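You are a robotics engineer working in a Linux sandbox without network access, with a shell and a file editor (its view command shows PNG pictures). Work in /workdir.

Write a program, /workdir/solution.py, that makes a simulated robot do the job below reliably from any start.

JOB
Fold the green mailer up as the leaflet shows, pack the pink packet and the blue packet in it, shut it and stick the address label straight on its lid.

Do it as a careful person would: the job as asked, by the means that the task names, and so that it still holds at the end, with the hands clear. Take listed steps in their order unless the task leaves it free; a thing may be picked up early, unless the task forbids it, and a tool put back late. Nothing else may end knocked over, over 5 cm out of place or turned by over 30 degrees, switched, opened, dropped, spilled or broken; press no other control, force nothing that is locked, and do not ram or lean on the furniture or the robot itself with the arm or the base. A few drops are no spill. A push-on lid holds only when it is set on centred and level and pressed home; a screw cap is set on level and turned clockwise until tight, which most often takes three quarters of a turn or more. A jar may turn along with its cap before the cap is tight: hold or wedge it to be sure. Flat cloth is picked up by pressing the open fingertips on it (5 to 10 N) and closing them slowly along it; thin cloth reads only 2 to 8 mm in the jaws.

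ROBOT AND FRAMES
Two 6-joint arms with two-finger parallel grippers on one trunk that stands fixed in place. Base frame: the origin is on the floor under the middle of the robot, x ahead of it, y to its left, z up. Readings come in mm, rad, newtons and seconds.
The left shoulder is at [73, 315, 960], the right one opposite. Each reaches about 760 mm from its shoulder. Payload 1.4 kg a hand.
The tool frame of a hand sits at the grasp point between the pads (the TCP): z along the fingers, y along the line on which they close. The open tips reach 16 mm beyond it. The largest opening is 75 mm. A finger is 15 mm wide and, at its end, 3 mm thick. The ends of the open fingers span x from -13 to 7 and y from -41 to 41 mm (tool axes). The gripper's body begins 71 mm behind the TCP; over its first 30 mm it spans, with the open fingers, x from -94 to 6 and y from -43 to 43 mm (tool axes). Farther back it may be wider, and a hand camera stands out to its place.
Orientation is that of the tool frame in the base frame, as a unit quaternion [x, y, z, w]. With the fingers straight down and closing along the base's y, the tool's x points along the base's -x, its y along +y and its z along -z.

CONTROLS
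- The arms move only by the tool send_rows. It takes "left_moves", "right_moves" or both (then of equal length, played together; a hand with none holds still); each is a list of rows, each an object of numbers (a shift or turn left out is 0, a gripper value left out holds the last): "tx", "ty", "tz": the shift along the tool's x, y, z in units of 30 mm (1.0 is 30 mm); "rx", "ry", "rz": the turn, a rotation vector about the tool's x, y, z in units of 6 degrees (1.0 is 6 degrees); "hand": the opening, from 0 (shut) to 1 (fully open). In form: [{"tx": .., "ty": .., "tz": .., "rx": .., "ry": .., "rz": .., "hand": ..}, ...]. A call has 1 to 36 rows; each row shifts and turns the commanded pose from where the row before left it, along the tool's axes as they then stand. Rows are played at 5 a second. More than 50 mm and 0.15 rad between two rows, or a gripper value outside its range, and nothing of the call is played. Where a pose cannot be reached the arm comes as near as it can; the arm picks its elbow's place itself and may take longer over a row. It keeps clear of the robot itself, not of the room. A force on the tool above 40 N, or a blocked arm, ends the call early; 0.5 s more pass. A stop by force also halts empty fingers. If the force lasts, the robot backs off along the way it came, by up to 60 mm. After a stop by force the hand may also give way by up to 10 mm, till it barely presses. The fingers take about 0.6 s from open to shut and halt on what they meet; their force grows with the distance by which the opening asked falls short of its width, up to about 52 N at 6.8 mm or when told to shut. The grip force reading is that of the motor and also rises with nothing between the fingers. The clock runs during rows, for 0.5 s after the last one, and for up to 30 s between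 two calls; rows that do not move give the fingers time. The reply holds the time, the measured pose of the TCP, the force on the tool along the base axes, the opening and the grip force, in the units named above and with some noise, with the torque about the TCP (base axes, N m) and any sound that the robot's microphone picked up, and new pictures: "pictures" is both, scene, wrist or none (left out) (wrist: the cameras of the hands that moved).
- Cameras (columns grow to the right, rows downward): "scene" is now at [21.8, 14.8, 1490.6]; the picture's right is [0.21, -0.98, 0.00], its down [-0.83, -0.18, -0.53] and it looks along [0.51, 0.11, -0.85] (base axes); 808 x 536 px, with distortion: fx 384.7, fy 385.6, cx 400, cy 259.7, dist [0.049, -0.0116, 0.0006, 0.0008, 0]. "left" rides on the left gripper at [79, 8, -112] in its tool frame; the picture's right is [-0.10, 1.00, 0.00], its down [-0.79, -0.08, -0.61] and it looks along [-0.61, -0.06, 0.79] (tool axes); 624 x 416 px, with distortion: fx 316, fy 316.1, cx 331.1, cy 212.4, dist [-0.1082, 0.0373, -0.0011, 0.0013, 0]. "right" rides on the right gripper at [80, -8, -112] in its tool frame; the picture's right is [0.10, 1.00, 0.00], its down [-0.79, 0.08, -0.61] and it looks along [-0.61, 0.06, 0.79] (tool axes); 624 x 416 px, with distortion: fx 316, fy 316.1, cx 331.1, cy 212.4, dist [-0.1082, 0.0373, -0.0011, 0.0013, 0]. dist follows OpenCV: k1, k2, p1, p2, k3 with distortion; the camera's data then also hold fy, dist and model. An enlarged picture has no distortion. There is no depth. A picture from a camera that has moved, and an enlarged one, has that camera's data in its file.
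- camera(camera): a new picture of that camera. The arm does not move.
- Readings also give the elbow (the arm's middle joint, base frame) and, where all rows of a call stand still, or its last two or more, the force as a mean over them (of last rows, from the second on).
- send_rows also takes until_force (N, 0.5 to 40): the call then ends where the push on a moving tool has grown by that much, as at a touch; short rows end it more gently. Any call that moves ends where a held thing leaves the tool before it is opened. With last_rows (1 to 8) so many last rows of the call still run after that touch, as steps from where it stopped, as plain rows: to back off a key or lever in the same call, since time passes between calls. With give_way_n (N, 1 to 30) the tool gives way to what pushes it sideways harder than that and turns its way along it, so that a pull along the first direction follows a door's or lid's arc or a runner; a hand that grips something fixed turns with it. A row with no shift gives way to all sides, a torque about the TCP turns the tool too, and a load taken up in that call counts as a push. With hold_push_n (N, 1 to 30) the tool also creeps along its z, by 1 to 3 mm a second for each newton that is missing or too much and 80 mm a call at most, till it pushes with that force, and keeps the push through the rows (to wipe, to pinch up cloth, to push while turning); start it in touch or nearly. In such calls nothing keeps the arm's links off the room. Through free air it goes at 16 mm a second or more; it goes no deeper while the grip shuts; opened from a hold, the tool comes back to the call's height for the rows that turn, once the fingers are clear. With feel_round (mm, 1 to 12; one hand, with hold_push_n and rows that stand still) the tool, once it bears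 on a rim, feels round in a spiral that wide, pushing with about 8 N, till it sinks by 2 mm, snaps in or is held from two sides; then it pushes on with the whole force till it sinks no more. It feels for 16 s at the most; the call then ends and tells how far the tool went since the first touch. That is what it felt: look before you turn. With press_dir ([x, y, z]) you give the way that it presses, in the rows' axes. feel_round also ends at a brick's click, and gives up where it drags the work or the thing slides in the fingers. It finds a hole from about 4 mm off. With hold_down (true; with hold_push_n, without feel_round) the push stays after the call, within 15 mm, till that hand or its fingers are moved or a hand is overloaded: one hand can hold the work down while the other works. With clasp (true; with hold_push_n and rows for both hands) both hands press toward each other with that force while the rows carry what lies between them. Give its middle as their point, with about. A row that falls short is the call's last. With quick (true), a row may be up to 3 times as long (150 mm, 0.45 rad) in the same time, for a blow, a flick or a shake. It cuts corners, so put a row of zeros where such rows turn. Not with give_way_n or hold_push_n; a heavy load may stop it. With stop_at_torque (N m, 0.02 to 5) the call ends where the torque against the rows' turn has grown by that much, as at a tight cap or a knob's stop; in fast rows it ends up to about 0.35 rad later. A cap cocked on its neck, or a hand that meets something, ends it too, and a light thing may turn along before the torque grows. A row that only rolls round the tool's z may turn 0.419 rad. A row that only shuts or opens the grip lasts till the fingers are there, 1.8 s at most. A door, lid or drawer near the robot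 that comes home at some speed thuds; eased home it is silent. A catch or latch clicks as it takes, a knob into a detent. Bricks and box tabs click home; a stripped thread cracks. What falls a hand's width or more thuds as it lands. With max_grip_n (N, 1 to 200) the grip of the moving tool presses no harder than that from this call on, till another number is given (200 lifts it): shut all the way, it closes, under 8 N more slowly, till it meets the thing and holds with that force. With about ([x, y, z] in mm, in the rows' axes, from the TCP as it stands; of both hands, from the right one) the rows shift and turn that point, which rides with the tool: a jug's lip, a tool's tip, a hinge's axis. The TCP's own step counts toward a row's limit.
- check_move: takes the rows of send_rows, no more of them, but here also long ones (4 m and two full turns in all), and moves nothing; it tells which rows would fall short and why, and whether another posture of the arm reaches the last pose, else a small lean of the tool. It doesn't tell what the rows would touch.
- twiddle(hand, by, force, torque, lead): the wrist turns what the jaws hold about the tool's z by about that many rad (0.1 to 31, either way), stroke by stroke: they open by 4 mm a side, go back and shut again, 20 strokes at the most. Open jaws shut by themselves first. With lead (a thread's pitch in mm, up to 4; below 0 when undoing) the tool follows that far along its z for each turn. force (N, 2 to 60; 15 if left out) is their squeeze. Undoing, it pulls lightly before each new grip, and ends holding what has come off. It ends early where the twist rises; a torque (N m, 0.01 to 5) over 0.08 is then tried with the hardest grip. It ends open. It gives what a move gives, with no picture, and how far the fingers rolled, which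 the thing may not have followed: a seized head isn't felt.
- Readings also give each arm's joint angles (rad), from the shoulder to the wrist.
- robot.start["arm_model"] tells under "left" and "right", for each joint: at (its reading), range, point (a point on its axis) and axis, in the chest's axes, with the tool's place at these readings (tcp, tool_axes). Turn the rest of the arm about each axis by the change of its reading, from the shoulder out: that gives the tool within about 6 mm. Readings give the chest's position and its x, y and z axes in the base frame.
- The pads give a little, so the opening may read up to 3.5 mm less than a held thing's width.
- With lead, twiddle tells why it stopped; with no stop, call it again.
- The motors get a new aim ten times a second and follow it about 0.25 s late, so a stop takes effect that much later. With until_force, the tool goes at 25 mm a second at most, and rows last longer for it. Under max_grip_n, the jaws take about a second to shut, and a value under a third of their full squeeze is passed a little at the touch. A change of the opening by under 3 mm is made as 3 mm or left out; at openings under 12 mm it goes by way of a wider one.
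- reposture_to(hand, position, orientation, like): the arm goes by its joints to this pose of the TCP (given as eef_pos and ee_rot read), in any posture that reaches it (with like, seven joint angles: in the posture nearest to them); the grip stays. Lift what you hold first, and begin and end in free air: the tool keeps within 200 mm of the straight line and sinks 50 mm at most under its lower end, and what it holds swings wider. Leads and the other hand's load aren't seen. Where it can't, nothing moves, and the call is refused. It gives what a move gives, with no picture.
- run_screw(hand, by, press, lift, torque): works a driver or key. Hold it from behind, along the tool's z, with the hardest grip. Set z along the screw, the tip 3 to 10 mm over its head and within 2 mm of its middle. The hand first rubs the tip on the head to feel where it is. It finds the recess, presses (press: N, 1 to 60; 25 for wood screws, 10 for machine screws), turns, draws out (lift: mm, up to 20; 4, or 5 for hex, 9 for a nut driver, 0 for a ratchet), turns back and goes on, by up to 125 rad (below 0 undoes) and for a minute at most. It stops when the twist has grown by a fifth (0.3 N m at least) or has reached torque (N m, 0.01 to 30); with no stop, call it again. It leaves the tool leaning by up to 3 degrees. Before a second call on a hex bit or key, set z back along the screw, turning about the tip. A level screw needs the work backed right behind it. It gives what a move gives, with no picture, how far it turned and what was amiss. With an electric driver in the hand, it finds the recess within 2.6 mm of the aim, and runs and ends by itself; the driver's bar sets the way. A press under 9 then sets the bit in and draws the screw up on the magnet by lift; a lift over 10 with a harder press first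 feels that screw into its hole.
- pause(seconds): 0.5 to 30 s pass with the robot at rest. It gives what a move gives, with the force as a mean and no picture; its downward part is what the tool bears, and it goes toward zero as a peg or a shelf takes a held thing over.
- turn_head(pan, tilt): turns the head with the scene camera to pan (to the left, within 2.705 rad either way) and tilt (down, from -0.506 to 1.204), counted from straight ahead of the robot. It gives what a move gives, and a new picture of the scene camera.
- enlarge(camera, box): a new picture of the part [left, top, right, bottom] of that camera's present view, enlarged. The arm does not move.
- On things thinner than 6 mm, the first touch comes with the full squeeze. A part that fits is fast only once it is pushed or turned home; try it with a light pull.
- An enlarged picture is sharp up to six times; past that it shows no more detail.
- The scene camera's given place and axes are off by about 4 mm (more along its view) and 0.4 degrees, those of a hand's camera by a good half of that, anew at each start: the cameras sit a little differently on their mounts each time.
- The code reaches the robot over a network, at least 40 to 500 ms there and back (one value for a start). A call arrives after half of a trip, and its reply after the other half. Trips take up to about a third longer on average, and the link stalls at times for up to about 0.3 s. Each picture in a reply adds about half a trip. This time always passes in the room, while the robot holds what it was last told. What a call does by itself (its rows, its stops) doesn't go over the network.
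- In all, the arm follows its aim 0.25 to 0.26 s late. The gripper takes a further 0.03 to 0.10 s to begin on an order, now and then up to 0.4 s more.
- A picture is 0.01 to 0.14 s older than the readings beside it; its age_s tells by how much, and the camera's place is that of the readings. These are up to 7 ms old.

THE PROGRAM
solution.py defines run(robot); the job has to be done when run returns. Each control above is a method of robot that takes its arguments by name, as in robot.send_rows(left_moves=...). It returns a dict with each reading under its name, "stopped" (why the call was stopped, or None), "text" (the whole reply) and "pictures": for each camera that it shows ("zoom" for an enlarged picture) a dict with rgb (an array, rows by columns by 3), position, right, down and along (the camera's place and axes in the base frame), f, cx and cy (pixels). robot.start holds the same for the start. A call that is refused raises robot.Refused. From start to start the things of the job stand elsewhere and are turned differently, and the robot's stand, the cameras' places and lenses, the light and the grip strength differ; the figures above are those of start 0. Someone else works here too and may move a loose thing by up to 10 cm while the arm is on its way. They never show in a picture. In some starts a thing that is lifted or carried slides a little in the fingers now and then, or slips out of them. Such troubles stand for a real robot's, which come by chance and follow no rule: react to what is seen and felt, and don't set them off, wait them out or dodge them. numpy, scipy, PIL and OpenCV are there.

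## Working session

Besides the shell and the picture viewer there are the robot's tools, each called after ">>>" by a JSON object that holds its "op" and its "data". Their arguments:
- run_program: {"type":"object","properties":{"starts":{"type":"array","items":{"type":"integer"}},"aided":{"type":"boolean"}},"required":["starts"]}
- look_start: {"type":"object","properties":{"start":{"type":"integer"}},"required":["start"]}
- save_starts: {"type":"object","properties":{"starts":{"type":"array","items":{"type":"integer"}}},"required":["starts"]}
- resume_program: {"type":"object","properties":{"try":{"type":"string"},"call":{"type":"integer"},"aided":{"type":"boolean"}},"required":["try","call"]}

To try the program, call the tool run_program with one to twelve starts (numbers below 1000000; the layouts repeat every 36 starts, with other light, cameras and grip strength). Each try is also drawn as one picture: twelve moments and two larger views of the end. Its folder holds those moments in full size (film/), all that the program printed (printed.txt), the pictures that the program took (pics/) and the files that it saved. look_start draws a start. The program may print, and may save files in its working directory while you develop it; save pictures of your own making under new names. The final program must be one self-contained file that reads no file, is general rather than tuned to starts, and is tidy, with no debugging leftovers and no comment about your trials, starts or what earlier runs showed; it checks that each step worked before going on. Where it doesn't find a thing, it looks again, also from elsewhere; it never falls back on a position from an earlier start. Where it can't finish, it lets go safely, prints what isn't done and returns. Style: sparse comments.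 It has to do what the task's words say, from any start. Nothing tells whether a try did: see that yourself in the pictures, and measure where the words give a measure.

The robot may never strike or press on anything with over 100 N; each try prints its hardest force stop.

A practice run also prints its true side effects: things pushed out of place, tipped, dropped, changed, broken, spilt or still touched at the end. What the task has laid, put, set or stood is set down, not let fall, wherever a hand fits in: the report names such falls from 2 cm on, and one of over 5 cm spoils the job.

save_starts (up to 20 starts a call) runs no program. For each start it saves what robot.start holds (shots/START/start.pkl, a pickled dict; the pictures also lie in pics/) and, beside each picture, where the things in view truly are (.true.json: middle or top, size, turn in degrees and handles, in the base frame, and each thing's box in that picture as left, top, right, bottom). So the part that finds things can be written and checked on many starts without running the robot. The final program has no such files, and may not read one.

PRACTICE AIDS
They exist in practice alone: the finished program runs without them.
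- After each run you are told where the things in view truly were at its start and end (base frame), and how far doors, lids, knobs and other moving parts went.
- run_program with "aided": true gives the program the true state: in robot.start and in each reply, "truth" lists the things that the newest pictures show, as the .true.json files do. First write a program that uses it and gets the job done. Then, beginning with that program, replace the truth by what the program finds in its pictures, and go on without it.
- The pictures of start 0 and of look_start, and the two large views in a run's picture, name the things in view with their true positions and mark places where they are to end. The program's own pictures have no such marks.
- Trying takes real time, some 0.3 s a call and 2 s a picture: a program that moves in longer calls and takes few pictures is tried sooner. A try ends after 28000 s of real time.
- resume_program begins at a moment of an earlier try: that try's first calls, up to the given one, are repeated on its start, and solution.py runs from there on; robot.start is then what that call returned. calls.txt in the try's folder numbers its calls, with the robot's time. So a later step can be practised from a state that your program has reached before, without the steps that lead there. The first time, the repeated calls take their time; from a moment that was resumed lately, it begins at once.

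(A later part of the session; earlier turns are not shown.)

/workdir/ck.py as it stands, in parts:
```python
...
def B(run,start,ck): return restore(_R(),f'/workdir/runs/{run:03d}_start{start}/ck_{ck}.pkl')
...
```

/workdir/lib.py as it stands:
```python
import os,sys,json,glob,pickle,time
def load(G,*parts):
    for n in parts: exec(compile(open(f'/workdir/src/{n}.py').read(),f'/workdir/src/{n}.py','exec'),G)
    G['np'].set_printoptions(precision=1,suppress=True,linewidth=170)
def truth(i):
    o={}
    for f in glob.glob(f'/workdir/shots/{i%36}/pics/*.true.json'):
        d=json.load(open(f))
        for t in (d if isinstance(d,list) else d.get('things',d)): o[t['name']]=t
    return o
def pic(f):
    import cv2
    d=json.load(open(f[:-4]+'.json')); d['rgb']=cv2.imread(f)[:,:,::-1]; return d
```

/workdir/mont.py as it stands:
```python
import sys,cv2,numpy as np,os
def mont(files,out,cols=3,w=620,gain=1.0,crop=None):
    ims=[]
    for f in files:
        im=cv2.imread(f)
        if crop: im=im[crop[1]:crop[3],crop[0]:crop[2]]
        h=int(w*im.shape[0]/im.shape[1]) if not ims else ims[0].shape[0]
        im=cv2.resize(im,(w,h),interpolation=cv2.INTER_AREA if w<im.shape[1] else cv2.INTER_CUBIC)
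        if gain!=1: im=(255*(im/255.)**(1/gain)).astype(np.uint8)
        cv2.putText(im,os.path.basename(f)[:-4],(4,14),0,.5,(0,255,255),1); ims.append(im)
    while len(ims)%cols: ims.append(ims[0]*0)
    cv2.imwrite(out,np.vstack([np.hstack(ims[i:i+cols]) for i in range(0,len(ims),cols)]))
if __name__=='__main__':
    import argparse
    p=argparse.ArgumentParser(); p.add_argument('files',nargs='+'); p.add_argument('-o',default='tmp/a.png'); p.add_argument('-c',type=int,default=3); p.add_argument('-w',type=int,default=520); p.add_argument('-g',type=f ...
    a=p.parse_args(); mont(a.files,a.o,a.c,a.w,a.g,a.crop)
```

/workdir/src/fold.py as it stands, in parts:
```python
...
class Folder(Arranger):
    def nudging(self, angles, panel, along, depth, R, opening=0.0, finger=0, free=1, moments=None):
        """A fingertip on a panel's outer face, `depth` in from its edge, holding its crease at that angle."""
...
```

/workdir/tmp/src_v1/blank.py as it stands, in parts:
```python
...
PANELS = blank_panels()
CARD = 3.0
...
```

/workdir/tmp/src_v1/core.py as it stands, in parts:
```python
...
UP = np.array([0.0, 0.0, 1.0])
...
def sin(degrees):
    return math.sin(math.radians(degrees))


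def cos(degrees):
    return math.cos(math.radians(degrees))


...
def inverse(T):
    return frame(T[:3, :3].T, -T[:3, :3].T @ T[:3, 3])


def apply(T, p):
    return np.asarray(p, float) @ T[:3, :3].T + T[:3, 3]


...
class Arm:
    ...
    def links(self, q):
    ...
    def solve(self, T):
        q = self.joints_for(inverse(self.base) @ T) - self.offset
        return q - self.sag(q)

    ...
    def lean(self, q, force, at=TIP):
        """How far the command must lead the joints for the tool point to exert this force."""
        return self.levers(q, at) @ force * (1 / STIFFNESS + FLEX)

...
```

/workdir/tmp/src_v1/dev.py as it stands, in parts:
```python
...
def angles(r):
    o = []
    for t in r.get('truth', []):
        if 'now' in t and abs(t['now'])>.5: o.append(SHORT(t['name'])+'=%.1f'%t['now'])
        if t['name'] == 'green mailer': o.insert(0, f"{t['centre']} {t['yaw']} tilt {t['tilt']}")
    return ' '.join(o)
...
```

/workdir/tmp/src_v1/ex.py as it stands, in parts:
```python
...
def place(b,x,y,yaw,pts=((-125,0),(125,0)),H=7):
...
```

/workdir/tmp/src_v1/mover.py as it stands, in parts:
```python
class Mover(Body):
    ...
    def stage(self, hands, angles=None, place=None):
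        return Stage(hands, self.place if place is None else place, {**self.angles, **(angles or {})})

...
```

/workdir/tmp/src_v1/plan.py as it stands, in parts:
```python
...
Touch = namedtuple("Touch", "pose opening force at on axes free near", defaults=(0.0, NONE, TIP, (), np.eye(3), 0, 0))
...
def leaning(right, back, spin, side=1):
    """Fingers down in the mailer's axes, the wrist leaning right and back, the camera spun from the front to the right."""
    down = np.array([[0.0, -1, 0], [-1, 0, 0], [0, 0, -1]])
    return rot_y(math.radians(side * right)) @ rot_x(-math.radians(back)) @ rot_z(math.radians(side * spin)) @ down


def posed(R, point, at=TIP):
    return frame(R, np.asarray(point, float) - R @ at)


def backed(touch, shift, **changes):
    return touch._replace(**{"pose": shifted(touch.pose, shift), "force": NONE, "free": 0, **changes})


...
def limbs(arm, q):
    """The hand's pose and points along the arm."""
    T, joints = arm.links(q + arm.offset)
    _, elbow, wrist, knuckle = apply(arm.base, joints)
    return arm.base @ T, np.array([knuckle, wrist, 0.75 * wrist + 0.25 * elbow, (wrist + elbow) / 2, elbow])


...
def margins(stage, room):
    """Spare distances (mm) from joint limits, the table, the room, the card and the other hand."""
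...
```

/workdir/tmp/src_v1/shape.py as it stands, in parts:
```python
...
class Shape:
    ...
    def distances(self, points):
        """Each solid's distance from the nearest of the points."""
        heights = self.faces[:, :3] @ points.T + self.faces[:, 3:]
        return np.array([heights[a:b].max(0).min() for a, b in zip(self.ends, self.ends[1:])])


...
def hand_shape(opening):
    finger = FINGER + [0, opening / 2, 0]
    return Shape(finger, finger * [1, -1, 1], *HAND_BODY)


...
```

```bash
cd /workdir && for s in 384 386 ; do echo "--- $s"; awk '/BREAK before/{f=1} f{print} /^== 17/{if(f)exit}' runs/102_start$s/log.txt | cut -c1-150 | sed 's/  */ /g' | awk '/^== 1[5-7]/{n++} n<2||!/miss/'| head -60; done; for s in 382 383 387 388 389 391; do echo "--- $s"; awk '/BREAK before/{f=1} f{print} /^== .*(bend|pack)/{if(f)exit}' runs/102_start$s/log.txt | grep  "^\*\|look\|FAIL\|heard" | cut -c1-150 | sed 's/\[[-0-9, ]*\] [-0-9]*//g' | head -12; done
```

```text
--- 384
FAILED BREAK before squeeze
* s080 failed [428, -25, 741] -80 Li=45 Lt=98 Ri=100 open [37.8, 0.0]
 look s081 392 11 [429, -22, 740] -79 true [428, -25, 741] -80 Lbe=85 Lfe=86(82) Li=21(30) Lo=50 Lt=57(51) Rt=80(90) lid=-27
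== 15 lock the left side | call 576 t 1114.5 real 2070 cpu 97
 plan roll a side wall [19, -25, 20, 35, 0, 90] {}
 glance s082 308 16 [429, -22, 740] -79 true [428, -25, 741] -80 Lbe=85 Lfe=86 Lo=50 Ri=100(90) Rt=80(90) lid=-27
 l miss [-3.3 -1.5 2.5] F [ 0.8 0.1 -0. ] extra [-0.5] read [ 1.6 -0.7 -1.2]
 l miss [-0.2 -1.9 3. ] F [ 1.7 0.2 -0. ] extra [-0.5] read [ 1.8 2.7 -0.4]
 l miss [-0.1 -2. 3. ] F [ 2.5 0.3 -0. ] extra [-0.5] read [ 2. 1.1 -0.5]
 l miss [-1.6 -2.6 2.6] F [ 3.4 0.4 -0. ] extra [-0.9] read [ 1.5 0.9 -0.4]
 l miss [-3.5 4.1 -0.8] F [ 3.8 -0. 0. ] extra [-0.2 0.8] read [3. 1.1 1.8]
 l miss [-4.7 4.4 -1.4] F [ 3.8 -0. 0. ] extra [-0.6 1.5] read [ 1.8 -0.1 1.2]
 l miss [-3.7 3.7 -1.1] F [ 3.8 -0. 0. ] extra [-0.9 2.1] read [2.6 0.4 1.4]
 l miss [-3.8 3.4 -1.4] F [ 3.8 -0. 0. ] extra [-1.2 2.7] read [ 2.5 1.3 -0.1]
 l miss [-3.3 0.7 -4.2] F [ 3.8 -0. 0. ] extra [-1.8 2.5] read [-0.1 0.6 -0.2]
 l miss [-2.4 -1.5 -6.5] F [ 3.8 -0. 0. ] extra [-2.4 1.8] read [-0.4 -1. 2.2]
 l miss [ 7.4 1.2 -5.8] F [3.6 0.9 0. ] extra [1.2 1. ] read [ 6.4 5.3 -3.3]
 l miss [ 7.7 0.4 -5.8] F [3.6 0.9 0. ] extra [2.3 1.7] read [ 8.4 4.6 -0.1]
 l miss [ 7.9 -0.1 -6.4] F [3.6 0.9 0. ] extra [3. 2.3] read [ 7.6 3.1 -1.2]
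 l miss [13.7 4.3 -6.3] F [2.4 1.9 0. ] extra [3. 3.] read [ 8.7 12.2 -2.9]
 l miss [13.8 4.2 -5.3] F [2.4 1.9 0. ] extra [3. 3.] read [ 7.9 12.7 -6.1]
 l miss [14.2 3.9 -6.1] F [2.4 1.9 0. ] extra [3. 3.] read [ 9.2 10.3 -2.8]
 l miss [17.2 7.4 -5.8] F [ 1.2 2.1 -0. ] extra [3. 3.] read [ 4.4 11.6 -3.9]
 l miss [15.6 7.6 -5.9] F [ 1.2 2.1 -0. ] extra [3. 3.] read [ 6.2 12.3 -2.9]
 l miss [14.4 7.9 -6.2] F [ 1.2 2.1 -0. ] extra [3. 3.] read [ 6.6 13.4 -3.5]
 l miss [14.6 8.2 -5.8] F [ 1.2 2.1 -0. ] extra [3. 3.] read [ 6.4 12.4 -2.7]
 l miss [13.9 8.5 -5.5] F [ 1.2 2.1 -0. ] extra [3. 3.] read [ 6. 10.7 -2.3]
 l miss [12.7 8.3 -5.4] F [ 1.2 2.1 -0. ] extra [3. 3.] read [ 6.3 11.2 -3. ]
FAILED the card does not follow the hand
* s083 failed [428, -25, 741] -80 Lbe=100 Li=124 Lo=84 Ri=100 open [39.2, 0.0]
 look s084 360 15 [429, -22, 740] -79 true [428, -25, 741] -79 Lfe=86(82) Li=74(41) Lo=50(46) Lt=22(52) Rt=80(90) lid=-27
== 16 lock the left side | call 615 t 1171.3 real 2181 cpu 99
 plan roll a side wall [19, -25, 20, 35, 0, 90] {}
 glance s085 280 17 [429, -21, 740] -79 true [428, -25, 741] -79 Lfe=86 Lo=50 Ri=100(90) Rt=80(90) lid=-27
FAILED a side wall does not close
* s086 failed [429, -24, 741] -80 Lbe=112 Lfe=114 Li=102 Lo=63 Lt=16 Ri=100 open [63.0, 0.0]
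 look s087 364 14 [430, -22, 740] -80 true [429, -24, 741] -80 Lfe=86(79) Li=74(38) Lo=51(46) Lt=16(52) Rt=80(90) lid=-27
== 17 lock the left side | call 660 t 1239.6 real 2330 cpu 100
--- 386
FAILED BREAK before squeeze
* s068 failed [415, 30, 741] -81 Li=50 Lt=98 Ri=99 open [38.0, 0.0]
 look s069 374 5 [414, 27, 740] -81 true [415, 30, 741] -81 Lfe=86 Li=27(19) Lo=51 Lt=58(67)
== 14 lock the left side | call 475 t 1095.8 real 1911 cpu 61
 plan roll a side wall [19, -25, 20, 35, 0, 90] {'left trunk': (2, 6)}
 glance s070 288 7 [413, 28, 740] -81 true [415, 30, 741] -81 Lbe=85 Lfe=86 Lo=51 Ri=99(90) Rt=80(90) lid=-29
 l miss [-2.5 -0.9 0.2] F [0.9 0.1 0. ] extra [-0.4] read [1.7 1.2 0.2]
 l miss [-0.6 -0.6 0.2] F [1.7 0.2 0. ] extra [-0.5] read [ 2.1 2.5 -1.2]
 l miss [-1.6 -1.1 0.6] F [2.6 0.3 0. ] extra [-0.8] read [1.3 1.2 0.5]
 l miss [-2.5 -1.8 0.7] F [3.4 0.4 0. ] extra [-1.] read [ 2.5 0.4 -1.7]
 l miss [-2.6 -1.7 0.7] F [3.4 0.4 0. ] extra [-1.] read [ 2.8 0.8 -0.4]
 l miss [-2.7 -2.1 0.9] F [3.4 0.4 0. ] extra [-1.] read [ 1.5 1.7 -0.1]
 l miss [-2.6 -2.3 0.5] F [3.4 0.4 0. ] extra [-1.] read [ 1.5 1.8 -0.5]
 l miss [-2.7 -3.5 1. ] F [3.4 0.4 0. ] extra [-1.] read [ 3.5 4. -0.9]
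 l miss [-2.3 -4.5 0.4] F [3.4 0.4 0. ] extra [-1.] read [2.1 1.5 0.2]
 l miss [-3.5 4.8 -4.2] F [ 3.8 0. -0. ] extra [-0.2 1. ] read [ 4.6 2.2 -1.1]
 l miss [-4. 4. -5.] F [ 3.8 0. -0. ] extra [-0.6 1.6] read [2.1 2.4 2.9]
 l miss [-2.3 1.8 -5. ] F [ 3.8 0. -0. ] extra [-0.9 1.9] read [1.4 0.8 0.5]
 l miss [-3. 2.4 -5.3] F [ 3.8 0. -0. ] extra [-1.2 2.2] read [1. 0.4 2.1]
 l miss [-1.7 -0.5 -7.1] F [ 3.8 0. -0. ] extra [-1.7 1.9] read [ 0. -0.9 1.4]
 l miss [ 8.4 0.1 -7.8] F [ 3.6 0.9 -0. ] extra [1.4 0.7] read [ 9.2 9. -4.7]
 l miss [ 8.9 -0.3 -7.4] F [ 3.6 0.9 -0. ] extra [2.8 1.4] read [8.4 5.5 0.7]
 l miss [ 8. -0.8 -8.2] F [ 3.6 0.9 -0. ] extra [3. 1.8] read [10.1 5.2 -0.1]
 l miss [15.3 4.7 -7.7] F [2.4 1.9 0. ] extra [3. 3.] read [10.2 16.3 -4.3]
 l miss [14.5 4. -7.9] F [2.4 1.9 0. ] extra [3. 3.] read [10.1 14.2 -4.3]
 l miss [14.2 4.1 -7.7] F [2.4 1.9 0. ] extra [3. 3.] read [10. 13.7 -4.5]
 l miss [18.4 9.8 -7.2] F [1.2 2.1 0. ] extra [3. 3.] read [ 4.6 19.3 -5.8]
 l miss [18.4 9.3 -7.4] F [1.2 2.1 0. ] extra [3. 3.] read [ 4.8 18.3 -5.1]
 l miss [18. 9.1 -7.7] F [1.2 2.1 0. ] extra [3. 3.] read [ 5.5 17.2 -5.4]
 l miss [18.1 8.8 -8. ] F [1.2 2.1 0. ] extra [3. 3.] read [ 5.8 16.8 -5.3]
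 l miss [18. 8.7 -7.9] F [1.2 2.1 0. ] extra [3. 3.] read [ 6.2 16.7 -5.4]
 l miss [16.8 9.1 -7.6] F [1.2 2.1 0. ] extra [3. 3.] read [ 5.8 16.7 -5.1]
FAILED the card does not follow the hand
* s071 failed [415, 30, 741] -81 Lbe=105 Lfe=105 Li=131 Lo=82 Lt=-12 Ri=99 open [44.8, 0.0]
 look s072 394 5 [414, 27, 740] -81 true [415, 30, 741] -81 Li=77(33) Lo=51(44) Lt=9(59)
== 15 lock the left side | call 519 t 1170.0 real 2057 cpu 64
 plan roll a side wall [23, -29, 8, 40, 1, 89] {'left trunk': (3, 6)}
 glance s073 306 13 [414, 28, 740] -81 true [415, 30, 741] -81 Lo=51(46) Ri=99(90) Rt=80(90) lid=-29
 l miss [-2.8 -1.1 -0.2] F [1. 0.1 0. ] extra [-0.4] read [ 1.8 0.7 -0.2]
 l miss [-2.7 -2.4 0.4] F [2. 0.2 0. ] extra [-0.9] read [2.7 3.9 0. ]
 l miss [-3.2 -5.4 0.3] F [3. 0.3 0. ] extra [-1.] read [ 1.9 1.6 -1. ]
 l miss [-2.7 -9.7 1. ] F [4. 0.5 0. ] extra [-1.] read [ 2.1 1.1 -0.3]
 l miss [-2.9 -9.7 0.9] F [4. 0.5 0. ] extra [-1.] read [ 2.4 0.6 -0.3]
 l miss [-3.2 -9.5 0.8] F [4. 0.5 0. ] extra [-1.] read [ 3.7 0.3 -1.2]
 l miss [-3.2 -9.5 0.8] F [4. 0.5 0. ] extra [-1.] read [ 3.8 0.6 -0.8]
 l miss [-3.2 -9.5 0.8] F [4. 0.5 0. ] extra [-1.] read [ 2.9 0.7 -0.8]
 l miss [-3.2 -9.5 0.8] F [4. 0.5 0. ] extra [-1.] read [ 2.8 0.5 -0.6]
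 l miss [-7.6 3.8 -7.7] F [ 3.8 0. -0. ] extra [-1.2 0.2] read [ 3.4 1.4 -1.2]
 l miss [-11.5 5.7 -13.2] F [ 3.8 0. -0. ] extra [-2.9 0.5] read [-0.6 -0.8 1.7]
 l miss [ -8.9 4.2 -12.5] F [ 3.8 0. -0. ] extra [-3. 0.7] read [-0.2 -0.5 0.1]
 l miss [ -8. 3.4 -12.9] F [ 3.8 0. -0. ] extra [-3. 0.8] read [-0.6 -0.2 0.7]
 l miss [-5.5 3. -9.9] F [ 3.8 0. -0. ] extra [-3. 1.] read [-1.3 -0.3 0.2]
 l miss [ -5.9 2.6 -10.8] F [ 3.8 0. -0. ] extra [-3. 1.1] read [-1.1 -0. 1.3]
 l miss [-19.7 8.1 -10.6] F [ 3.6 0.9 -0. ] extra [-2.6 0.8] read [-0.5 -0.2 -0.4]
 l miss [ -8.3 4. -11.1] F [ 3.6 0.9 -0. ] extra [-3. 1.4] read [-2.7 -1. 2.6]
 l miss [ -8.5 4.1 -11.1] F [ 3.6 0.9 -0. ] extra [-3. 2.] read [1.4 2.9 0.8]
 l miss [ -0.1 1.3 -11.2] F [2.4 1.9 0. ] extra [-3. 2.4] read [ 1.3 7.3 -5.3]
 l miss [ 3.1 2.1 -11.3] F [ 1.2 2.1 -0. ] extra [-2.6 3. ] read [-0.5 7.4 -4.3]
 l miss [ 2.3 1.5 -11.5] F [ 1.2 2.1 -0. ] extra [-2.3 3. ] read [ 0.3 10.2 -5.1]
 l miss [ 2. 1.4 -11.6] F [ 1.2 2.1 -0. ] extra [-2. 3.] read [ 0.4 9.8 -4.3]
--- 382
FAILED BREAK before squeeze
* s091 failed  Li=60 Ri=99 open [37.7, 0.0]
  look s092 366 24  true  Lfe=86 Li=34(114) Lo=51(92) Lt=49(0) Rt=80(90)
FAILED a side wall does not close
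* s094 failed  Lbe=100 Lfe=98 Li=59 Lo=61 Lt=58 Ri=99 Rt=80 open [0.0, 0.0]
  look s095 362 23  true  Lfe=86 Li=36(103) Lo=51(57) Lt=49(-23) Rt=80(90)
FAILED the card does not follow the hand
* s097 failed  Li=100 Lo=76 Lt=20 Ri=99 open [50.8, 0.0]
  look s098 366 24  true  Lfe=87 Li=61(106) Lo=51 Lt=24(-23) Rt=80(90)
FAILED the card does not follow the hand
* s100 failed  Lbe=126 Lfe=126 Li=123 Lo=75 Lt=-8 Ri=99 open [55.7, 0.0]
  look s101 383 23  true  Li=72(106) Lo=51 Lt=8(-27) Rt=81(90)
--- 383
FAILED BREAK before squeeze
* s070 failed  Lbe=81 Lfe=84 Ri=42 Rt=99 back=86 open [0.0, 38.1]
  look s071 418 29  true  Lbe=81 Lfe=84 Ri=20(30)
!! 1048.5 heard: click, click
  look s073 354 5  true  Lbe=81 Lfe=84 lid=-33
--- 387
FAILED BREAK before squeeze
* s077 failed  Lbe=84 Lfe=83 Ri=44 Rt=98 back=86 open [0.0, 38.2]
  look s078 423 9  true  Lbe=84 Lfe=83 back=86 lid=-31
FAILED a side wall does not close
* s080 failed  Lbe=84 Lfe=83 Rbe=96 Ri=34 Ro=65 Rt=78 back=86 open [0.0, 0.0]
  look s081 426 20  true  Lbe=84 Lfe=83 back=86 lid=-31
!! 1265.7 heard: click, click
  look s083 367 2  true  Lbe=84 Lfe=83 lid=-31
--- 388
FAILED BREAK before squeeze
* s076 failed  Li=45 Lt=100 Ri=99 open [38.1, 0.0]
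  look s077 413 9  true  Li=20(24) Ri=99(90) Rt=80(90) lid=-34
!! 1098.3 heard: click, click
  look s079 335 3  true  Ri=99(90) Rt=80(90) lid=-34(-38)
--- 389
FAILED BREAK before squeeze
* s068 failed  Lbe=82 Lfe=83 Ri=45 Rt=99 back=86 open [0.0, 38.2]
  look s069 431 16  true  Lfe=83(88) Ri=21(79)
FAILED a side wall does not close
* s071 failed  Lbe=82 Lfe=83 Rbe=115 Rfe=104 Ri=35 Ro=68 Rt=77 back=87 open [0.0, 0.0]
  look s072 438 12  true  Lfe=83(88) Ri=21(80)
!! 1020.3 heard: click, click
  look s074 377 5  true  Lbe=82 Lfe=83
--- 391
FAILED BREAK before squeeze
* s063 failed  Lbe=84 Lfe=82 Ri=44 Rt=99 back=86 open [0.0, 38.2]
  look s064 433 6  true  Lbe=84 Lfe=82 lid=-29
!! 1060.5 heard: click, click
  look s066 358 12  true  Lbe=84 Lfe=82 lid=-29
```

```bash
cd /workdir && awk '/^== 3 /,/^== 7 /' runs/102_start382/log.txt | grep -v "^     " | cut -c1-330; echo; awk '/^== 4 /,/^== 6 /' runs/102_start384/log.txt | grep -v "^     " | cut -c1-330; echo; grep -B6 "40 N" runs/102_start391/log.txt | cut -c1-200; awk '/^== 1 /,/^== 4 /' runs/102_start362/log.txt | cut -c1-200 | head -30
```

```text
== 3 raise the front wall | call 143 t 328.1 real 475 cpu 11
  elsewhere raise the front wall -10.0 2.0 [  29. -142.  -18.]
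  course [(56, [[446, -168, -109]])]
  plan slide the blank [6, 2, 0, 0, 0, 0, 0, 0] {}
  glance s045 216 1 [379, -127, 740] -117 true [377, -127, 742] -117 
  look s046 338 0 [394, -145, 740] -110 true [391, -145, 742] -110 front=11
  course [(93, [[445, -170, -109]])]
  plan raise the front wall [22, -2, 38, -25, 33, -9, 35] {'left card': (1, 2)}
  glance s047 224 13 [394, -145, 740] -110 true [391, -145, 741] -110 front=11
!! 381.2 right hand out of reach, approached as far as the arm can: row 25 (row 25: the arm would meet the other arm; short by 8.0 mm and 0.0 rad)
FAILED the right arm was stopped on its way
* s048 failed [391, -145, 741] -110 front=11 open [0.0, 31.9]
  look s049 338 0 [394, -145, 740] -110 true [391, -145, 742] -110 front=11
== 4 raise the front wall | call 168 t 399.8 real 590 cpu 20
  plan raise the front wall [42, -10, 34, -25, 43, -3, 59] {'right trunk': (6, 0), 'right fingers': (4, 1)}
  glance s050 243 2 [394, -145, 740] -110 true [391, -145, 741] -110 front=11
!! 420.2 right hand out of reach, approached as far as the arm can: row 26 (row 26: the arm would meet the other arm; short by 18.0 mm and 0.0 rad)
FAILED the right arm was stopped on its way
* s051 failed [391, -145, 741] -110 front=11 open [0.0, 31.9]
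!! 426.9 left hand out of reach, approached as far as the arm can: row 2 (row 2: the arm would meet the other arm; short by 10.0 mm and 0.035 rad)
  look s052 339 0 [389, -111, 740] -114 true [386, -111, 742] -114 
== 5 raise the front wall | call 184 t 437.0 real 661 cpu 24
  elsewhere raise the front wall -1.0 6.0 [  44. -154.  -16.]
  course [(470, [[456, -190, -106]])]
  plan slide the blank [6, 2, 0, 0, 0, 0, 0, 0] {'card room': (6, 3)}
FF 449.1 35 [-4.  6. 34.] 1 [ 1.  0. -0.] ['drag', 'travel']
FF 452.9 34 [-4.  5. 33.] 2 [ 0. -1.  2.] ['drag', 'travel']
  glance s053 172 19 [389, -114, 740] -114 true [386, -113, 742] -114 
!! 455.0 stopped in row 4 (left hand): the force on the tool passed its limit at 43 N (the readings are from after the stop); the commanded pose is now the measured one
FAILED a hand was stopped
* s054 failed [386, -112, 742] -114  open [0.0, 0.0]
  look s055 339 0 [389, -113, 740] -115 true [387, -113, 742] -114 
== 6 raise the front wall | call 196 t 470.1 real 717 cpu 31
  elsewhere raise the front wall -1.0 7.0 [  43. -174.   -9.]
  course [(354, [[461, -201, -101]])]
  plan slide the blank [6, 2, 0, 0, 0, 0, 0, 0] {}
  glance s056 217 1 [389, -113, 740] -114 true [387, -113, 742] -114 
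  look s057 339 0 [404, -173, 740] -104 true [402, -173, 742] -104 front=11
  course [(60, [[462, -193, -100]])]
  plan slide the blank [6, 1, 0, 0, 0, 0, 0, 0] {}
  glance s058 219 1 [404, -173, 740] -104 true [402, -173, 742] -104 front=11
  look s059 339 0 [408, -181, 740] -101 true [406, -180, 742] -101 front=11
  course [(55, [[462, -193, -100]])]
  plan raise the front wall [50, 7, 35, -25, 43, 0, 95] {}
  glance s060 224 11 [408, -181, 740] -101 true [406, -180, 741] -101 front=11
  look s061 434 0 [409, -181, 740] -101 true [406, -181, 741] -101 Rfe=-36 front=94
== 7 raise the back wall | call 250 t 609.8 real 950 cpu 40

== 4 raise the back wall | call 166 t 325.7 real 512 cpu 12
  elsewhere raise the back wall -12.0 9.0 [   1. -128.    4.]
  plan move the box [1, 0, 0, 0, 0, 0] {}
  glance s043 218 0 [397, -70, 740] -101 true [396, -74, 742] -101 Lfe=-39 Rfe=-39 front=95
  look s044 436 0 [382, -127, 740] -86 true [380, -130, 741] -86 Lfe=-39 Rfe=-39 front=95
  plan raise the back wall [-5, 27, -1, 45, 29, 13, 22, 188, 15] {}
  plan break the back crease [41, 15, 62] {}
  glance s045 336 7 [381, -126, 740] -86 true [380, -130, 741] -86 Lfe=-39 Rfe=-39 front=95
  glance s046 275 43 [318, -112, 882] -87 true [319, -117, 882] -87 tilt 49 Lfe=-39 Rfe=-39 back=22 front=61
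  lid off [-2. -0. -1.]
!! 433.0 the right forearm leant on something, up to 7 N
!! 435.6 left hand out of reach, approached as far as the arm can: row 8 (row 8: joint 4 at its end (1 is at the shoulder); short by 19.0 mm and 0.017 rad) | the right forearm leant on something, up to 7 N
FAILED a hand was stopped
* s047 failed [387, -109, 743] -83 tilt 2 Lbe=-11 Lfe=-39 Rbe=-11 Rfe=-32 back=47 front=95 open [75.0, 2.2]
  look s048 444 1 [390, -105, 740] -83 true [387, -109, 743] -83 tilt 2 Lfe=-39 Rbe=-11 Rfe=-32 front=93
== 5 raise the back wall | call 235 t 453.6 real 828 cpu 28
  elsewhere raise the back wall -2.0 8.0 [  10. -139.    6.]
  plan move the box [1, 0, 0, 0, 0, 0] {}
  glance s049 284 1 [389, -104, 740] -83 true [387, -109, 743] -83 tilt 2 Lbe=-11 Lfe=-39 Rbe=-11 Rfe=-32 back=47(52) front=93 lid=-10
  look s050 438 2 [392, -137, 740] -83 true [390, -140, 743] -84 tilt 1 Rbe=-10 Rfe=-32 back=47
  plan raise the back wall [-5, 26, -1, 81, 30, 28, 14, 191, 13] {'card table': (5, 9)}
  plan break the back crease [42, 15, 61] {'card table': (5, 1)}
  glance s051 327 10 [391, -136, 740] -84 true [390, -140, 743] -84 tilt 1 Lfe=-39 Rbe=-10 Rfe=-32 back=47 lid=-10
  glance s052 256 43 [290, -128, 884] -84 true [290, -132, 884] -84 tilt 51 Lbe=-7 Lfe=-39 Rbe=-8 Rfe=-32 back=30 front=56
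  lid off [ 1. -6. -2.]
  look s053 462 2 [390, -136, 740] -84 true [388, -140, 741] -84 Rbe=-28 Rfe=-28 lid=-28
== 6 fold the left back ear | call 302 t 595.9 real 1204 cpu 47

  glance s037 230 5 [385, 4, 740] -90 true [386, 7, 741] -89 
  adjusted max 3.0 rms [0.3 0.9 0.6 0.6 0.8 0.8 1.3 0.5 0.6 0.7 0.7 0.7 0.4 0.6 0.6 0.5 0.4 1.  0.5 0.7 0.2]
  look s038 340 0 [385, 4, 740] -90 true [386, 7, 741] -89 
== 2 lift the front wall | call 117 t 275.9 real 380 cpu 9
  plan lift the front wall [1, 45, 0] {}
  glance s039 217 4 [385, 4, 740] -90 true [386, 7, 741] -89 
!! 304.7 stopped in row 10 (right hand): the force on the tool passed its limit at 40 N (the readings are from after the stop); the commanded pose is now the measured one
== 1 lay the blank out | call 64 t 129.0 real 174 cpu 6
  course [(23, [[428, -117, -91]])]
  find s029 pink [584, 107, 749] 84 1.67 true [587, 105, 749] 84
  plan carry the pink packet [-1, 180, 0, 44, 1] {'left joints': (-3, 0)}
    joints left [0.15, 1.35, 0.45, 1.24, 0.82, -1.54]
  hover s030 pink [590, 113, 749] 57 1.43 true [587, 105, 749] 84
FAILED the pink packet is not in the fingers
* s031 failed [410, -114, 741] -120  open [0.0, 0.0]
  look s032 341 0 [408, -115, 740] -120 true [410, -114, 741] -120 
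== 2 lay the blank out | call 76 t 159.2 real 214 cpu 8
  course [(23, [[428, -117, -91]])]
  find s033 pink [600, 87, 749] 84 1.66 true [604, 86, 749] 83
  plan carry the pink packet [-1, 180, 0, 44, -3] {'left joints': (-25, 0)}
    joints left [0.18, 1.41, 0.34, 1.3, 0.81, -1.55]
  plan reach the pink packet [0, 0, 0] {}
FAILED there is no room to carry the pink packet
* s034 failed [410, -114, 741] -120  open [0.0, 0.0]
  look s035 341 0 [408, -115, 740] -120 true [410, -114, 741] -120 
== 3 lay the blank out | call 88 t 180.8 real 250 cpu 9
  course [(23, [[428, -117, -91]])]
  find s036 pink [547, 129, 749] 82 1.62 true [550, 129, 749] 85
  find s037 pink [547, 130, 749] 86 1.68 true [550, 129, 749] 85
  plan carry the pink packet [-1, 180, 0, 20, 0] {}
  hover s038 pink [547, 130, 749] 85 1.42 true [550, 129, 749] 85
  set [ 2.  1. -1.]
  find s039 pink [619, 325, 747] -4 1.69 true [622, 323, 749] 176
  plan slide the blank [6, 2, 0, 0, 0, 0, 0, 0] {}
  glance s040 228 0 [408, -115, 740] -120 true [410, -114, 741] -120 
  look s041 341 0 [375, -112, 740] -95 true [377, -111, 742] -95 
  course [(23, [[428, -117, -91]])]
```

```bash
cd /workdir && sed -n 174,192p runs/102_start382/calls.txt | cut -c1-200; grep -h "REST OFF" runs/09[1-6]_*/log.txt runs/10*/log.txt | head; grep -ih "refus" runs/09[1-6]_*/calls.txt runs/10*/calls.txt | cut -c1-200 | head; grep -H "out of reach" runs/09[1-6]_*/log.txt runs/10*/log.txt | sed 's/out of reach, approached as far as the arm can//; s/.log.txt//' | cut -c6-190
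```

```text
174 420.2 s send_rows
175 421.3 s reposture_to
176 421.6 s enlarge
177 422.8 s reposture_to
178 425.2 s send_rows
179 426.9 s send_rows
180 431.9 s send_rows
181 437.0 s send_rows
182 437.4 s enlarge
183 449.1 s send_rows
184 452.9 s send_rows
185 453.3 s enlarge
186 455.0 s send_rows
187 455.3 s enlarge
188 456.5 s reposture_to
189 458.9 s send_rows
190 460.0 s reposture_to
191 462.5 s send_rows
192 466.6 s send_rows
  REST OFF right 15 2.2
  REST OFF right 13 2.4
  REST OFF left 22 6.8
  REST OFF right 21 2.5
  REST OFF left 7 2.1
  REST OFF right 11 2.3
  REST OFF left 6 2.1
  REST OFF right 10 2.0
  REST OFF left 8 2.1
  REST OFF right 14 1.8
091_start39:!! 484.2 right hand : row 7 (row 7: joint 4 at its end (1 is at the shoulder); short by 4.0 mm and 0.0 rad)
091_start39:!! 526.6 right hand : row 7 (row 7: joint 4 at its end (1 is at the shoulder); short by 5.0 mm and 0.0 rad)
091_start39:!! 607.5 right hand : row 7 (row 7: joint 4 at its end (1 is at the shoulder); short by 4.0 mm and 0.0 rad)
092_start69:!! 291.6 right hand : row 1 (row 1: the arm can't take that pose from this posture; short by 0.0 mm and 0.07 rad)
092_start69:!! 340.7 right hand : row 1 (row 1: the arm can't take that pose from this posture; short by 0.0 mm and 0.087 rad)
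094_start56:!! 518.2 left hand : row 1 (row 1: the arm would meet the other arm; short by 8.0 mm and 0.017 rad)
096_start102:!! 1695.2 right hand : row 17 (row 17: the arm would meet the other arm; short by 6.0 mm and 0.017 rad)
096_start102:!! 1698.8 right hand : row 4 (row 4: the arm would meet the other arm; short by 20.0 mm and 0.0 rad)
096_start102:!! 1727.5 right hand : row 24 (row 24: the arm would meet the other arm; short by 12.0 mm and 0.0 rad)
096_start102:!! 1760.4 right hand : row 24 (row 24: the arm would meet the other arm; short by 18.0 mm and 0.0 rad)
096_start102:!! 1767.4 left hand : row 8 (row 8: joint 4 at its end (1 is at the shoulder); short by 5.0 mm and 0.0 rad)
096_start102:!! 1793.5 right hand : row 24 (row 24: the arm would meet the other arm; short by 8.0 mm and 0.0 rad)
096_start102:!! 1827.4 right hand : row 27 (row 27: the arm would meet the other arm; short by 25.0 mm and 0.0 rad)
096_start102:!! 1830.3 right hand : row 8 (row 8: joint 4 at its end (1 is at the shoulder); short by 20.0 mm and 0.017 rad)
096_start102:!! 1834.0 left hand : row 6 (row 6: the arm would meet the other arm; short by 15.0 mm and 0.017 rad)
096_start102:!! 1835.2 left hand : row 1 (row 1: the arm would meet the other arm; short by 10.0 mm and 0.017 rad)
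096_start102:!! 1836.3 right hand : row 1 (row 1: the arm would meet the other arm; short by 13.0 mm and 0.035 rad)
096_start102:!! 1839.2 left hand : row 4 (row 4: the arm would meet the other arm; short by 23.0 mm and 0.035 rad)
100_start116:!! 546.1 left hand : row 1 (row 1: the arm would meet the robot's body; short by 5.0 mm and 0.017 rad)
100_start141:!! 311.0 right hand : row 1 (row 1: the arm can't take that pose from this posture; short by 0.0 mm and 0.105 rad)
102_start382:!! 381.2 right hand : row 25 (row 25: the arm would meet the other arm; short by 8.0 mm and 0.0 rad)
102_start382:!! 420.2 right hand : row 26 (row 26: the arm would meet the other arm; short by 18.0 mm and 0.0 rad)
102_start382:!! 426.9 left hand : row 2 (row 2: the arm would meet the other arm; short by 10.0 mm and 0.035 rad)
102_start384:!! 435.6 left hand : row 8 (row 8: joint 4 at its end (1 is at the shoulder); short by 19.0 mm and 0.017 rad) | the right forearm leant on something, up to 7 N
```

```bash
cd /workdir && python3 mont.py runs/102_start382/s048_failed.jpg runs/102_start382/s051_failed.jpg runs/102_start384/s047_failed.jpg -c 3 -w 560
```

```text
(no output)
```

View /workdir/tmp/a.png

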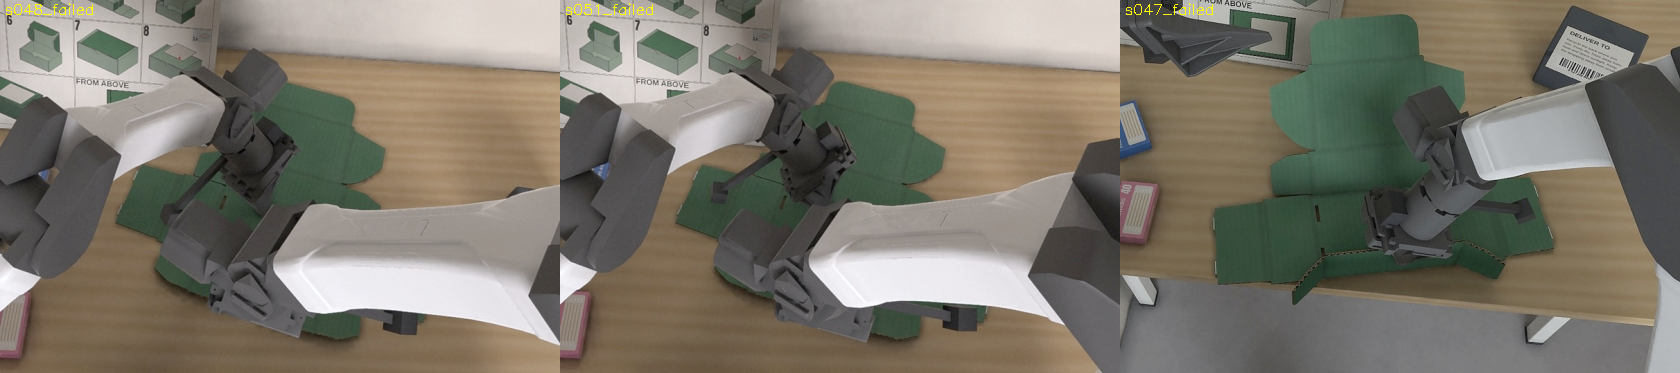

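```bash
cd /workdir && cat ck.py; cat src/shape.py | sed -n 1,63p; cat > tmp/t382.py <<'E'
exec(open('/workdir/ck.py').read())
for ck,s in((4,[22,-2,38,-25,33,-9,35]),(4,[42,-10,34,-25,43,-3,59]),(7,[50,7,35,-25,43,0,95])):
    b=B(102,382,ck); L,R=b.arms; b.angles=dict.fromkeys(PANELS,0.0); b.angles['front']=11
    u,entry,lean,back,*pin=s
    t=b.nudging({'front':11},'front',u,5-6*abs(sin(entry)),leaning(entry,back,90),32,1)
    held=Touch(b.place@posed(leaning(*pin,-1),[-18,32,CARD+2]),force=-20*UP,near=25)
    for up in(0,45,70):
        tt=backed(t,-10*b.place[:3,1]+up*UP); m=margins(b.stage({R:tt,L:held}),b.room)
        qL=L.solve(held.pose); qL=qL+L.lean(qL,held.force); qR=R.solve(tt.pose)
        TL,JL=L.links(qL); TR,JR=R.links(qR); mot=lambda a,q,J:J[2]+28*np.array([math.sin(q[0]),a.side*math.cos(q[0]),0])
        print(up,'hands %.0f commands %.0f'%(m['hands'],m['commands']),'nominal: R wrist,motor,knuckle to L hand',[round(hand_shape(0).distances(apply(inverse(TL),np.array([p]))).min()) for p in(JR[2],mot(R,qR,JR),JR[3])],
          'limb-limb',np.linalg.norm(np.r_[JL[2:],[mot(L,qL,JL)]][:,None]-np.r_[JR[2:],[mot(R,qR,JR)]],axis=2).min().round(),'hand-hand',hand_shape(0).distances(apply(inverse(TL)@TR,hand_shape(32).points)).min().round(),
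          'true', hand_shape(0).distances(apply(inverse(limbs(L,qL)[0]),limbs(R,qR)[1][:2])).min().round())
E
python3 tmp/t382.py
```

```text
"""exec-able: B(run,start,ck) gives the worker of a checkpoint"""
import sys,os; sys.path.insert(0,'/workdir')
os.environ['OMP_NUM_THREADS']=os.environ['OPENBLAS_NUM_THREADS']='1'
from lib import load,truth,pic
load(globals(),*'core blank shape plan sight mover survey pack arrange fold lid label main dev3'.split())
log=print; UNTIL=None; LIMIT=1e9
class _R: start=None; Refused=Exception
def B(run,start,ck): return restore(_R(),f'/workdir/runs/{run:03d}_start{start}/ck_{ck}.pkl')
def zoom_of(run,start,snap):
    """the program's picture that a snap was drawn on"""
    import glob
    d=f'/workdir/runs/{run:03d}_start{start}'; s=cv2.imread(glob.glob(f'{d}/s{snap:03d}_*')[0]); best=None
    from PIL import Image
    for f in sorted(glob.glob(d+'/pics/*.png')):
        if Image.open(f).size==s.shape[1::-1]:
            e=np.abs(cv2.GaussianBlur(cv2.imread(f),(0,0),.7)[::3,::3].astype(int)-s[::3,::3]).mean()
            if best is None or e<best[0]: best=e,f
    return pic(best[1])
def overlay(v,place,angles,k=1):
    im=cv2.resize(np.nan_to_num(v.rgb)[:,:,::-1].astype(np.uint8),None,fx=k,fy=k); P,N,_=contour(v.eye,place,angles); o,px=v.edges(P,N,7)
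    for p,ok in zip(v.project(P),np.abs(o)<4.3*px): cv2.circle(im,tuple(int(round((c+.5)*k-.5)) for c in p),1,(255,255,0) if ok else (0,0,255),-1)
    q=v.project(P)*k; a,b=np.maximum(q.min(0)-25,0).astype(int),(q.max(0)+25).astype(int); return im[a[1]:b[1],a[0]:b[0]]
def side_by_side(*ims):
    h=max(i.shape[0] for i in ims); cv2.imwrite('/workdir/tmp/a.png',np.hstack([np.pad(i,((0,h-i.shape[0]),(0,4),(0,0))) for i in ims]))
def hand_pic(b,arm,run,start,snap):
    """a hand's picture as a View; sets the arm's joints from it"""
    p=zoom_of(run,start,snap); s=pickle.load(open(f'/workdir/shots/{start%36}/start.pkl','rb')); n=arm.name
    cam=inverse(frame(Rotation.from_quat(s[n+'_ee_rot']).as_matrix(),s[n+'_eef_pos']))@View(s['pictures'][n],np.eye(4)).pose
    arm.read=View(p,np.eye(4)).pose@inverse(cam); arm.q=arm.aim=arm.joints_for(arm.read); arm.lead=np.zeros(6)
    return View(p,arm.pose@arm.mount@inverse(arm.read))
def block(x, y, z):
    return np.array([[a, b, c] for a in x for b in y for c in z], float)


def strung(p, q, pitch):
    return np.linspace(p, q, int(np.linalg.norm(np.subtract(q, p)) / pitch) + 2)


def thinned(points, pitch):
    return points[np.sort(np.unique((points / pitch).round(), axis=0, return_index=True)[1])]


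class Shape:
    """Convex solids, known by their faces and by points along their edges."""

    def __init__(self, *solids, pitch=22.0):
        self.solids = solids
        hulls = [ConvexHull(corners) for corners in solids]
        faces = [np.unique(hull.equations.round(4), axis=0) for hull in hulls]
        self.faces = np.concatenate(faces)
        self.ends = np.cumsum([0] + [len(f) for f in faces])
        edges = [strung(*hull.points[[s[i], s[i - 1]]], pitch) for hull in hulls for s in hull.simplices for i in range(3)]
        self.points = np.concatenate([*solids, thinned(np.concatenate(edges), pitch)])

    def distances(self, points):
        """Each solid's distance from the nearest of the points."""
        heights = self.faces[:, :3] @ points.T + self.faces[:, 3:]
        return np.array([heights[a:b].max(0).min() for a, b in zip(self.ends, self.ends[1:])])


FINGER = np.r_[block((-5, 6.5), (0, 2.5), [14.5]), block((-89, 24), (0, 30), [-50]), block((-89, 10), (0, 30), [-70])]
HAND_BODY = [block((-94, 8), (-43, 43), (-101, -71)), block((-76, -12), (-32, 32), (-200, -100)),
             block((62, 102), (-26, 26), (-135, -100)), block((-10, 70), (-8, 8), (-140, -125))]
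TRUNK = Shape(block((-100, 150), (-425, 425), (0, 855)), block((-100, 100), (-350, 350), (855, 1010)), pitch=2000)
DEPTH = 620
WALLS = [block((3, 400), (-2000, 400), (-700, 1500)), block((-1500, 400), (3, 400), (-700, 1500))]
PACKET = block((-41, 41), (-25, 25), (-9, 9))
LABEL = block((-50, 50), (-46, 46), (-0.5, 0))
SOLIDS = {"pink": PACKET, "blue": PACKET, "label": block((-50, 50), (-48, 46), (-40, 8)), "feeder": block((-64, 64), (-22, 100), (-110, 0))}


@lru_cache(None)
def hand_shape(opening):
    finger = FINGER + [0, opening / 2, 0]
    return Shape(finger, finger * [1, -1, 1], *HAND_BODY)


def panel_points(outline, pitch=7.0):
    outline = np.array(outline, np.float32)
    (u0, v0), (u1, v1) = outline.min(0), outline.max(0)
    inner = [(u, v) for u in np.arange(u0, u1, 3 * pitch) for v in np.arange(v0, v1, 3 * pitch)
             if cv2.pointPolygonTest(outline, (float(u), float(v)), False) > 0]
    rim = np.concatenate([strung(p, q, pitch)[1:] for p, q in zip(outline, np.roll(outline, 1, 0))])
    points = np.r_[rim, np.reshape(inner, (-1, 2))]
    return np.c_[points, np.full(len(points), CARD / 2)]


PANEL_POINTS = {name: panel_points(panel[3]) for name, panel in PANELS.items()}


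@lru_cache(256)
def card_points(angles, without=()):
    return np.concatenate([apply(T, PANEL_POINTS[name]) for name, T in folded(dict(angles)).items() if name not in without])
0 hands 16 commands 10 nominal: R wrist,motor,knuckle to L hand [189, 184, 154] limb-limb 218.0 hand-hand 58.0 true 149.0
45 hands 9 commands 4 nominal: R wrist,motor,knuckle to L hand [205, 197, 167] limb-limb 227.0 hand-hand 72.0 true 166.0
70 hands 5 commands -4 nominal: R wrist,motor,knuckle to L hand [212, 204, 185] limb-limb 236.0 hand-hand 80.0 true 180.0
0 hands 18 commands 14 nominal: R wrist,motor,knuckle to L hand [228, 210, 204] limb-limb 225.0 hand-hand 84.0 true 200.0
45 hands 18 commands 16 nominal: R wrist,motor,knuckle to L hand [245, 227, 221] limb-limb 237.0 hand-hand 100.0 true 216.0
70 hands 7 commands 9 nominal: R wrist,motor,knuckle to L hand [254, 236, 230] limb-limb 245.0 hand-hand 109.0 true 225.0
0 hands 59 commands 37 nominal: R wrist,motor,knuckle to L hand [196, 187, 165] limb-limb 247.0 hand-hand 57.0 true 164.0
45 hands 54 commands 33 nominal: R wrist,motor,knuckle to L hand [206, 204, 175] limb-limb 258.0 hand-hand 75.0 true 174.0
70 hands 43 commands 32 nominal: R wrist,motor,knuckle to L hand [212, 214, 180] limb-limb 267.0 hand-hand 86.0 true 179.0
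```

```bash
cd /workdir && sed -n 1,98p src/pack.py; python3 mont.py runs/102_start362/s029_find.jpg runs/102_start362/s030_hover.jpg runs/102_start362/s031_failed.jpg -c 3 -w 520
```

```text
FINGERTIP = [(0, -90, 90), (0, -20, 25), (0, -20, 20)]


def fingertip(arm, point, yaw=0.0, pitch=0.0, roll=0.0):
    """Shut fingers on a point, with the wrist right above it as far as the arm reaches."""
    out = point - arm.shoulder
    R = attitude(math.degrees(math.atan2(out[1], out[0])), pitch + np.interp(math.hypot(*out[:2]), [430, 650], [10, 50]), roll)
    return Touch(posed(R @ turn(UP, yaw), point), near=25)


def packet_grip(pose, pitch, opening=0.0):
    grip = posed(attitude(0, pitch), [6 * sin(pitch), 0, 5 * abs(sin(pitch)) - 4])
    return Touch(pose @ grip, opening, on=("base", ("inner", -1), ("outer", -1)))


class Carrier(Surveyor):
    """Carries the packets."""

    def rake(self, colour):
        """Draw a packet that can't be gripped where it lies toward the open, with a fingertip on its far half."""
        start = self.loose[colour]
        arm = self.hand(-start[1, 3])
        goal = self.place[:2, 3] if self.in_box(start) else [400, arm.side * max(260, 240 + arm.side * self.place[1, 3])]
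        way, length = unit([*goal - start[:2, 3], 0]), min(70, math.dist(goal, start[:2, 3]))
        top = apply(start, [22 * np.sign(-way @ start[:3, 0]), 0, 9])
        ends = top, top + length * way
        self.furnish(colour)
        lean = self.plan(f"reach the {colour} packet", lambda *s: [self.stage({arm: fingertip(arm, p, *s)}) for p in ends], FINGERTIP)
        self.furnish()
        first, last = (fingertip(arm, point, *lean)._replace(force=pull * way - 4 * UP) for point, pull in zip(ends, (0, 2)))
        self.press({arm: first})
        self.glide({arm: last}, step=6)
        self.leave(arm, 40 * UP)
        self.rest(arm)

    def carry(self, colour, course, ranges, plan):
        """Take the packet low over the table and through the poses that course(*settings) gives, and set it down at the last."""
        start = self.find(colour)
        lift = 80 if self.in_box(start) else 26

        def touches(taken, laid, pitch, *settings):
            first = start @ frame(turn(UP, taken))
            poses = [first, shifted(first, lift * UP)] + [T @ frame(turn(UP, laid)) for T in course(*settings)]
            grips = [packet_grip(T, pitch, 52) for T in poses]
            ends = [grips[0]._replace(opening=68), grips[-1]._replace(opening=57)]
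            return [backed(ends[0], -45 * ends[0].pose[:3, 2]), ends[0], *grips[1:], ends[1], backed(ends[1], -75 * ends[1].pose[:3, 2])]

        def stages(side, *settings):
            return [self.stage({self.hand(side): touch}) for touch in touches(*settings)]

        def twist(way):
            side, *turns = way
            middle = [liked for liked, _, _ in ranges]
            return sum(abs(self.hand(side).solve(t.pose)[5]) for t in touches(*turns, 0, *middle)[1::3]) + 3 * (side * start[1, 3] > 0)

        self.furnish(colour)
        ways = sorted(((side, taken, laid) for side in (-1, 1) for taken in (0, 180) for laid in (0, 180)), key=twist)[:3]
        try:
            settings = plan(f"carry the {colour} packet", stages, [(15, -35, 50)] + ranges, ways=ways)
        except NoRoom:
            self.rake(colour)
            raise
        arm, (above, around, *held, opened, clear) = self.hand(settings[0]), touches(*settings[1:])
        self.furnish()
        self.rest(self.hand(arm.side))
        self.travel(arm, above)
        self.settle(arm, tries=2)
        view = self.hand_view(arm)
        seen, score = match(view, packet_clues(colour), start, range(-30, 31, 3), 40, 2)
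        self.noted("hover", colour, view, seen, score)
        if score < 0.25 or gap(seen, start)[0] > 14:
            raise Failed(f"the {colour} packet was moved")
        self.glide({arm: around}, step=8)
        self.hold(arm, 1, 0, max_grip_n=6)
        for i, touch in enumerate(held):
            if not 12 < arm.opening < 56:
                raise Failed(f"the {colour} packet is not in the fingers")
            try:
                self.glide({arm: touch._replace(opening=0)}, step=7 if touch is held[-1] else 15)
                if len(held) - i in (2, 3):
                    self.settle(arm, tries=3)
            except Failed:
                self.glide(*[{arm: passed._replace(opening=0)} for passed in [around, *held[:i]][::-1]], step=10)
                raise
        kept = arm.opening > 12
        self.snap("set", arm.name)
        self.noted("set", arm.miss())
        self.hold(arm, 2, opened.opening / WIDEST)
        self.glide({arm: clear}, step=10, max_grip_n=200)
        self.loose[colour] = course(*settings[4:])[-1]
        self.furnish()
        self.rest()
        self.find(colour)
        if not kept:
            raise Failed(f"the {colour} packet slipped from the fingers")

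    def in_box(self, pose, width=88):
        return self.angles["inner", 1] > 80 and (np.abs(apply(inverse(self.place) @ pose, PACKET)[:, :2]) < [width, 66]).all()
```

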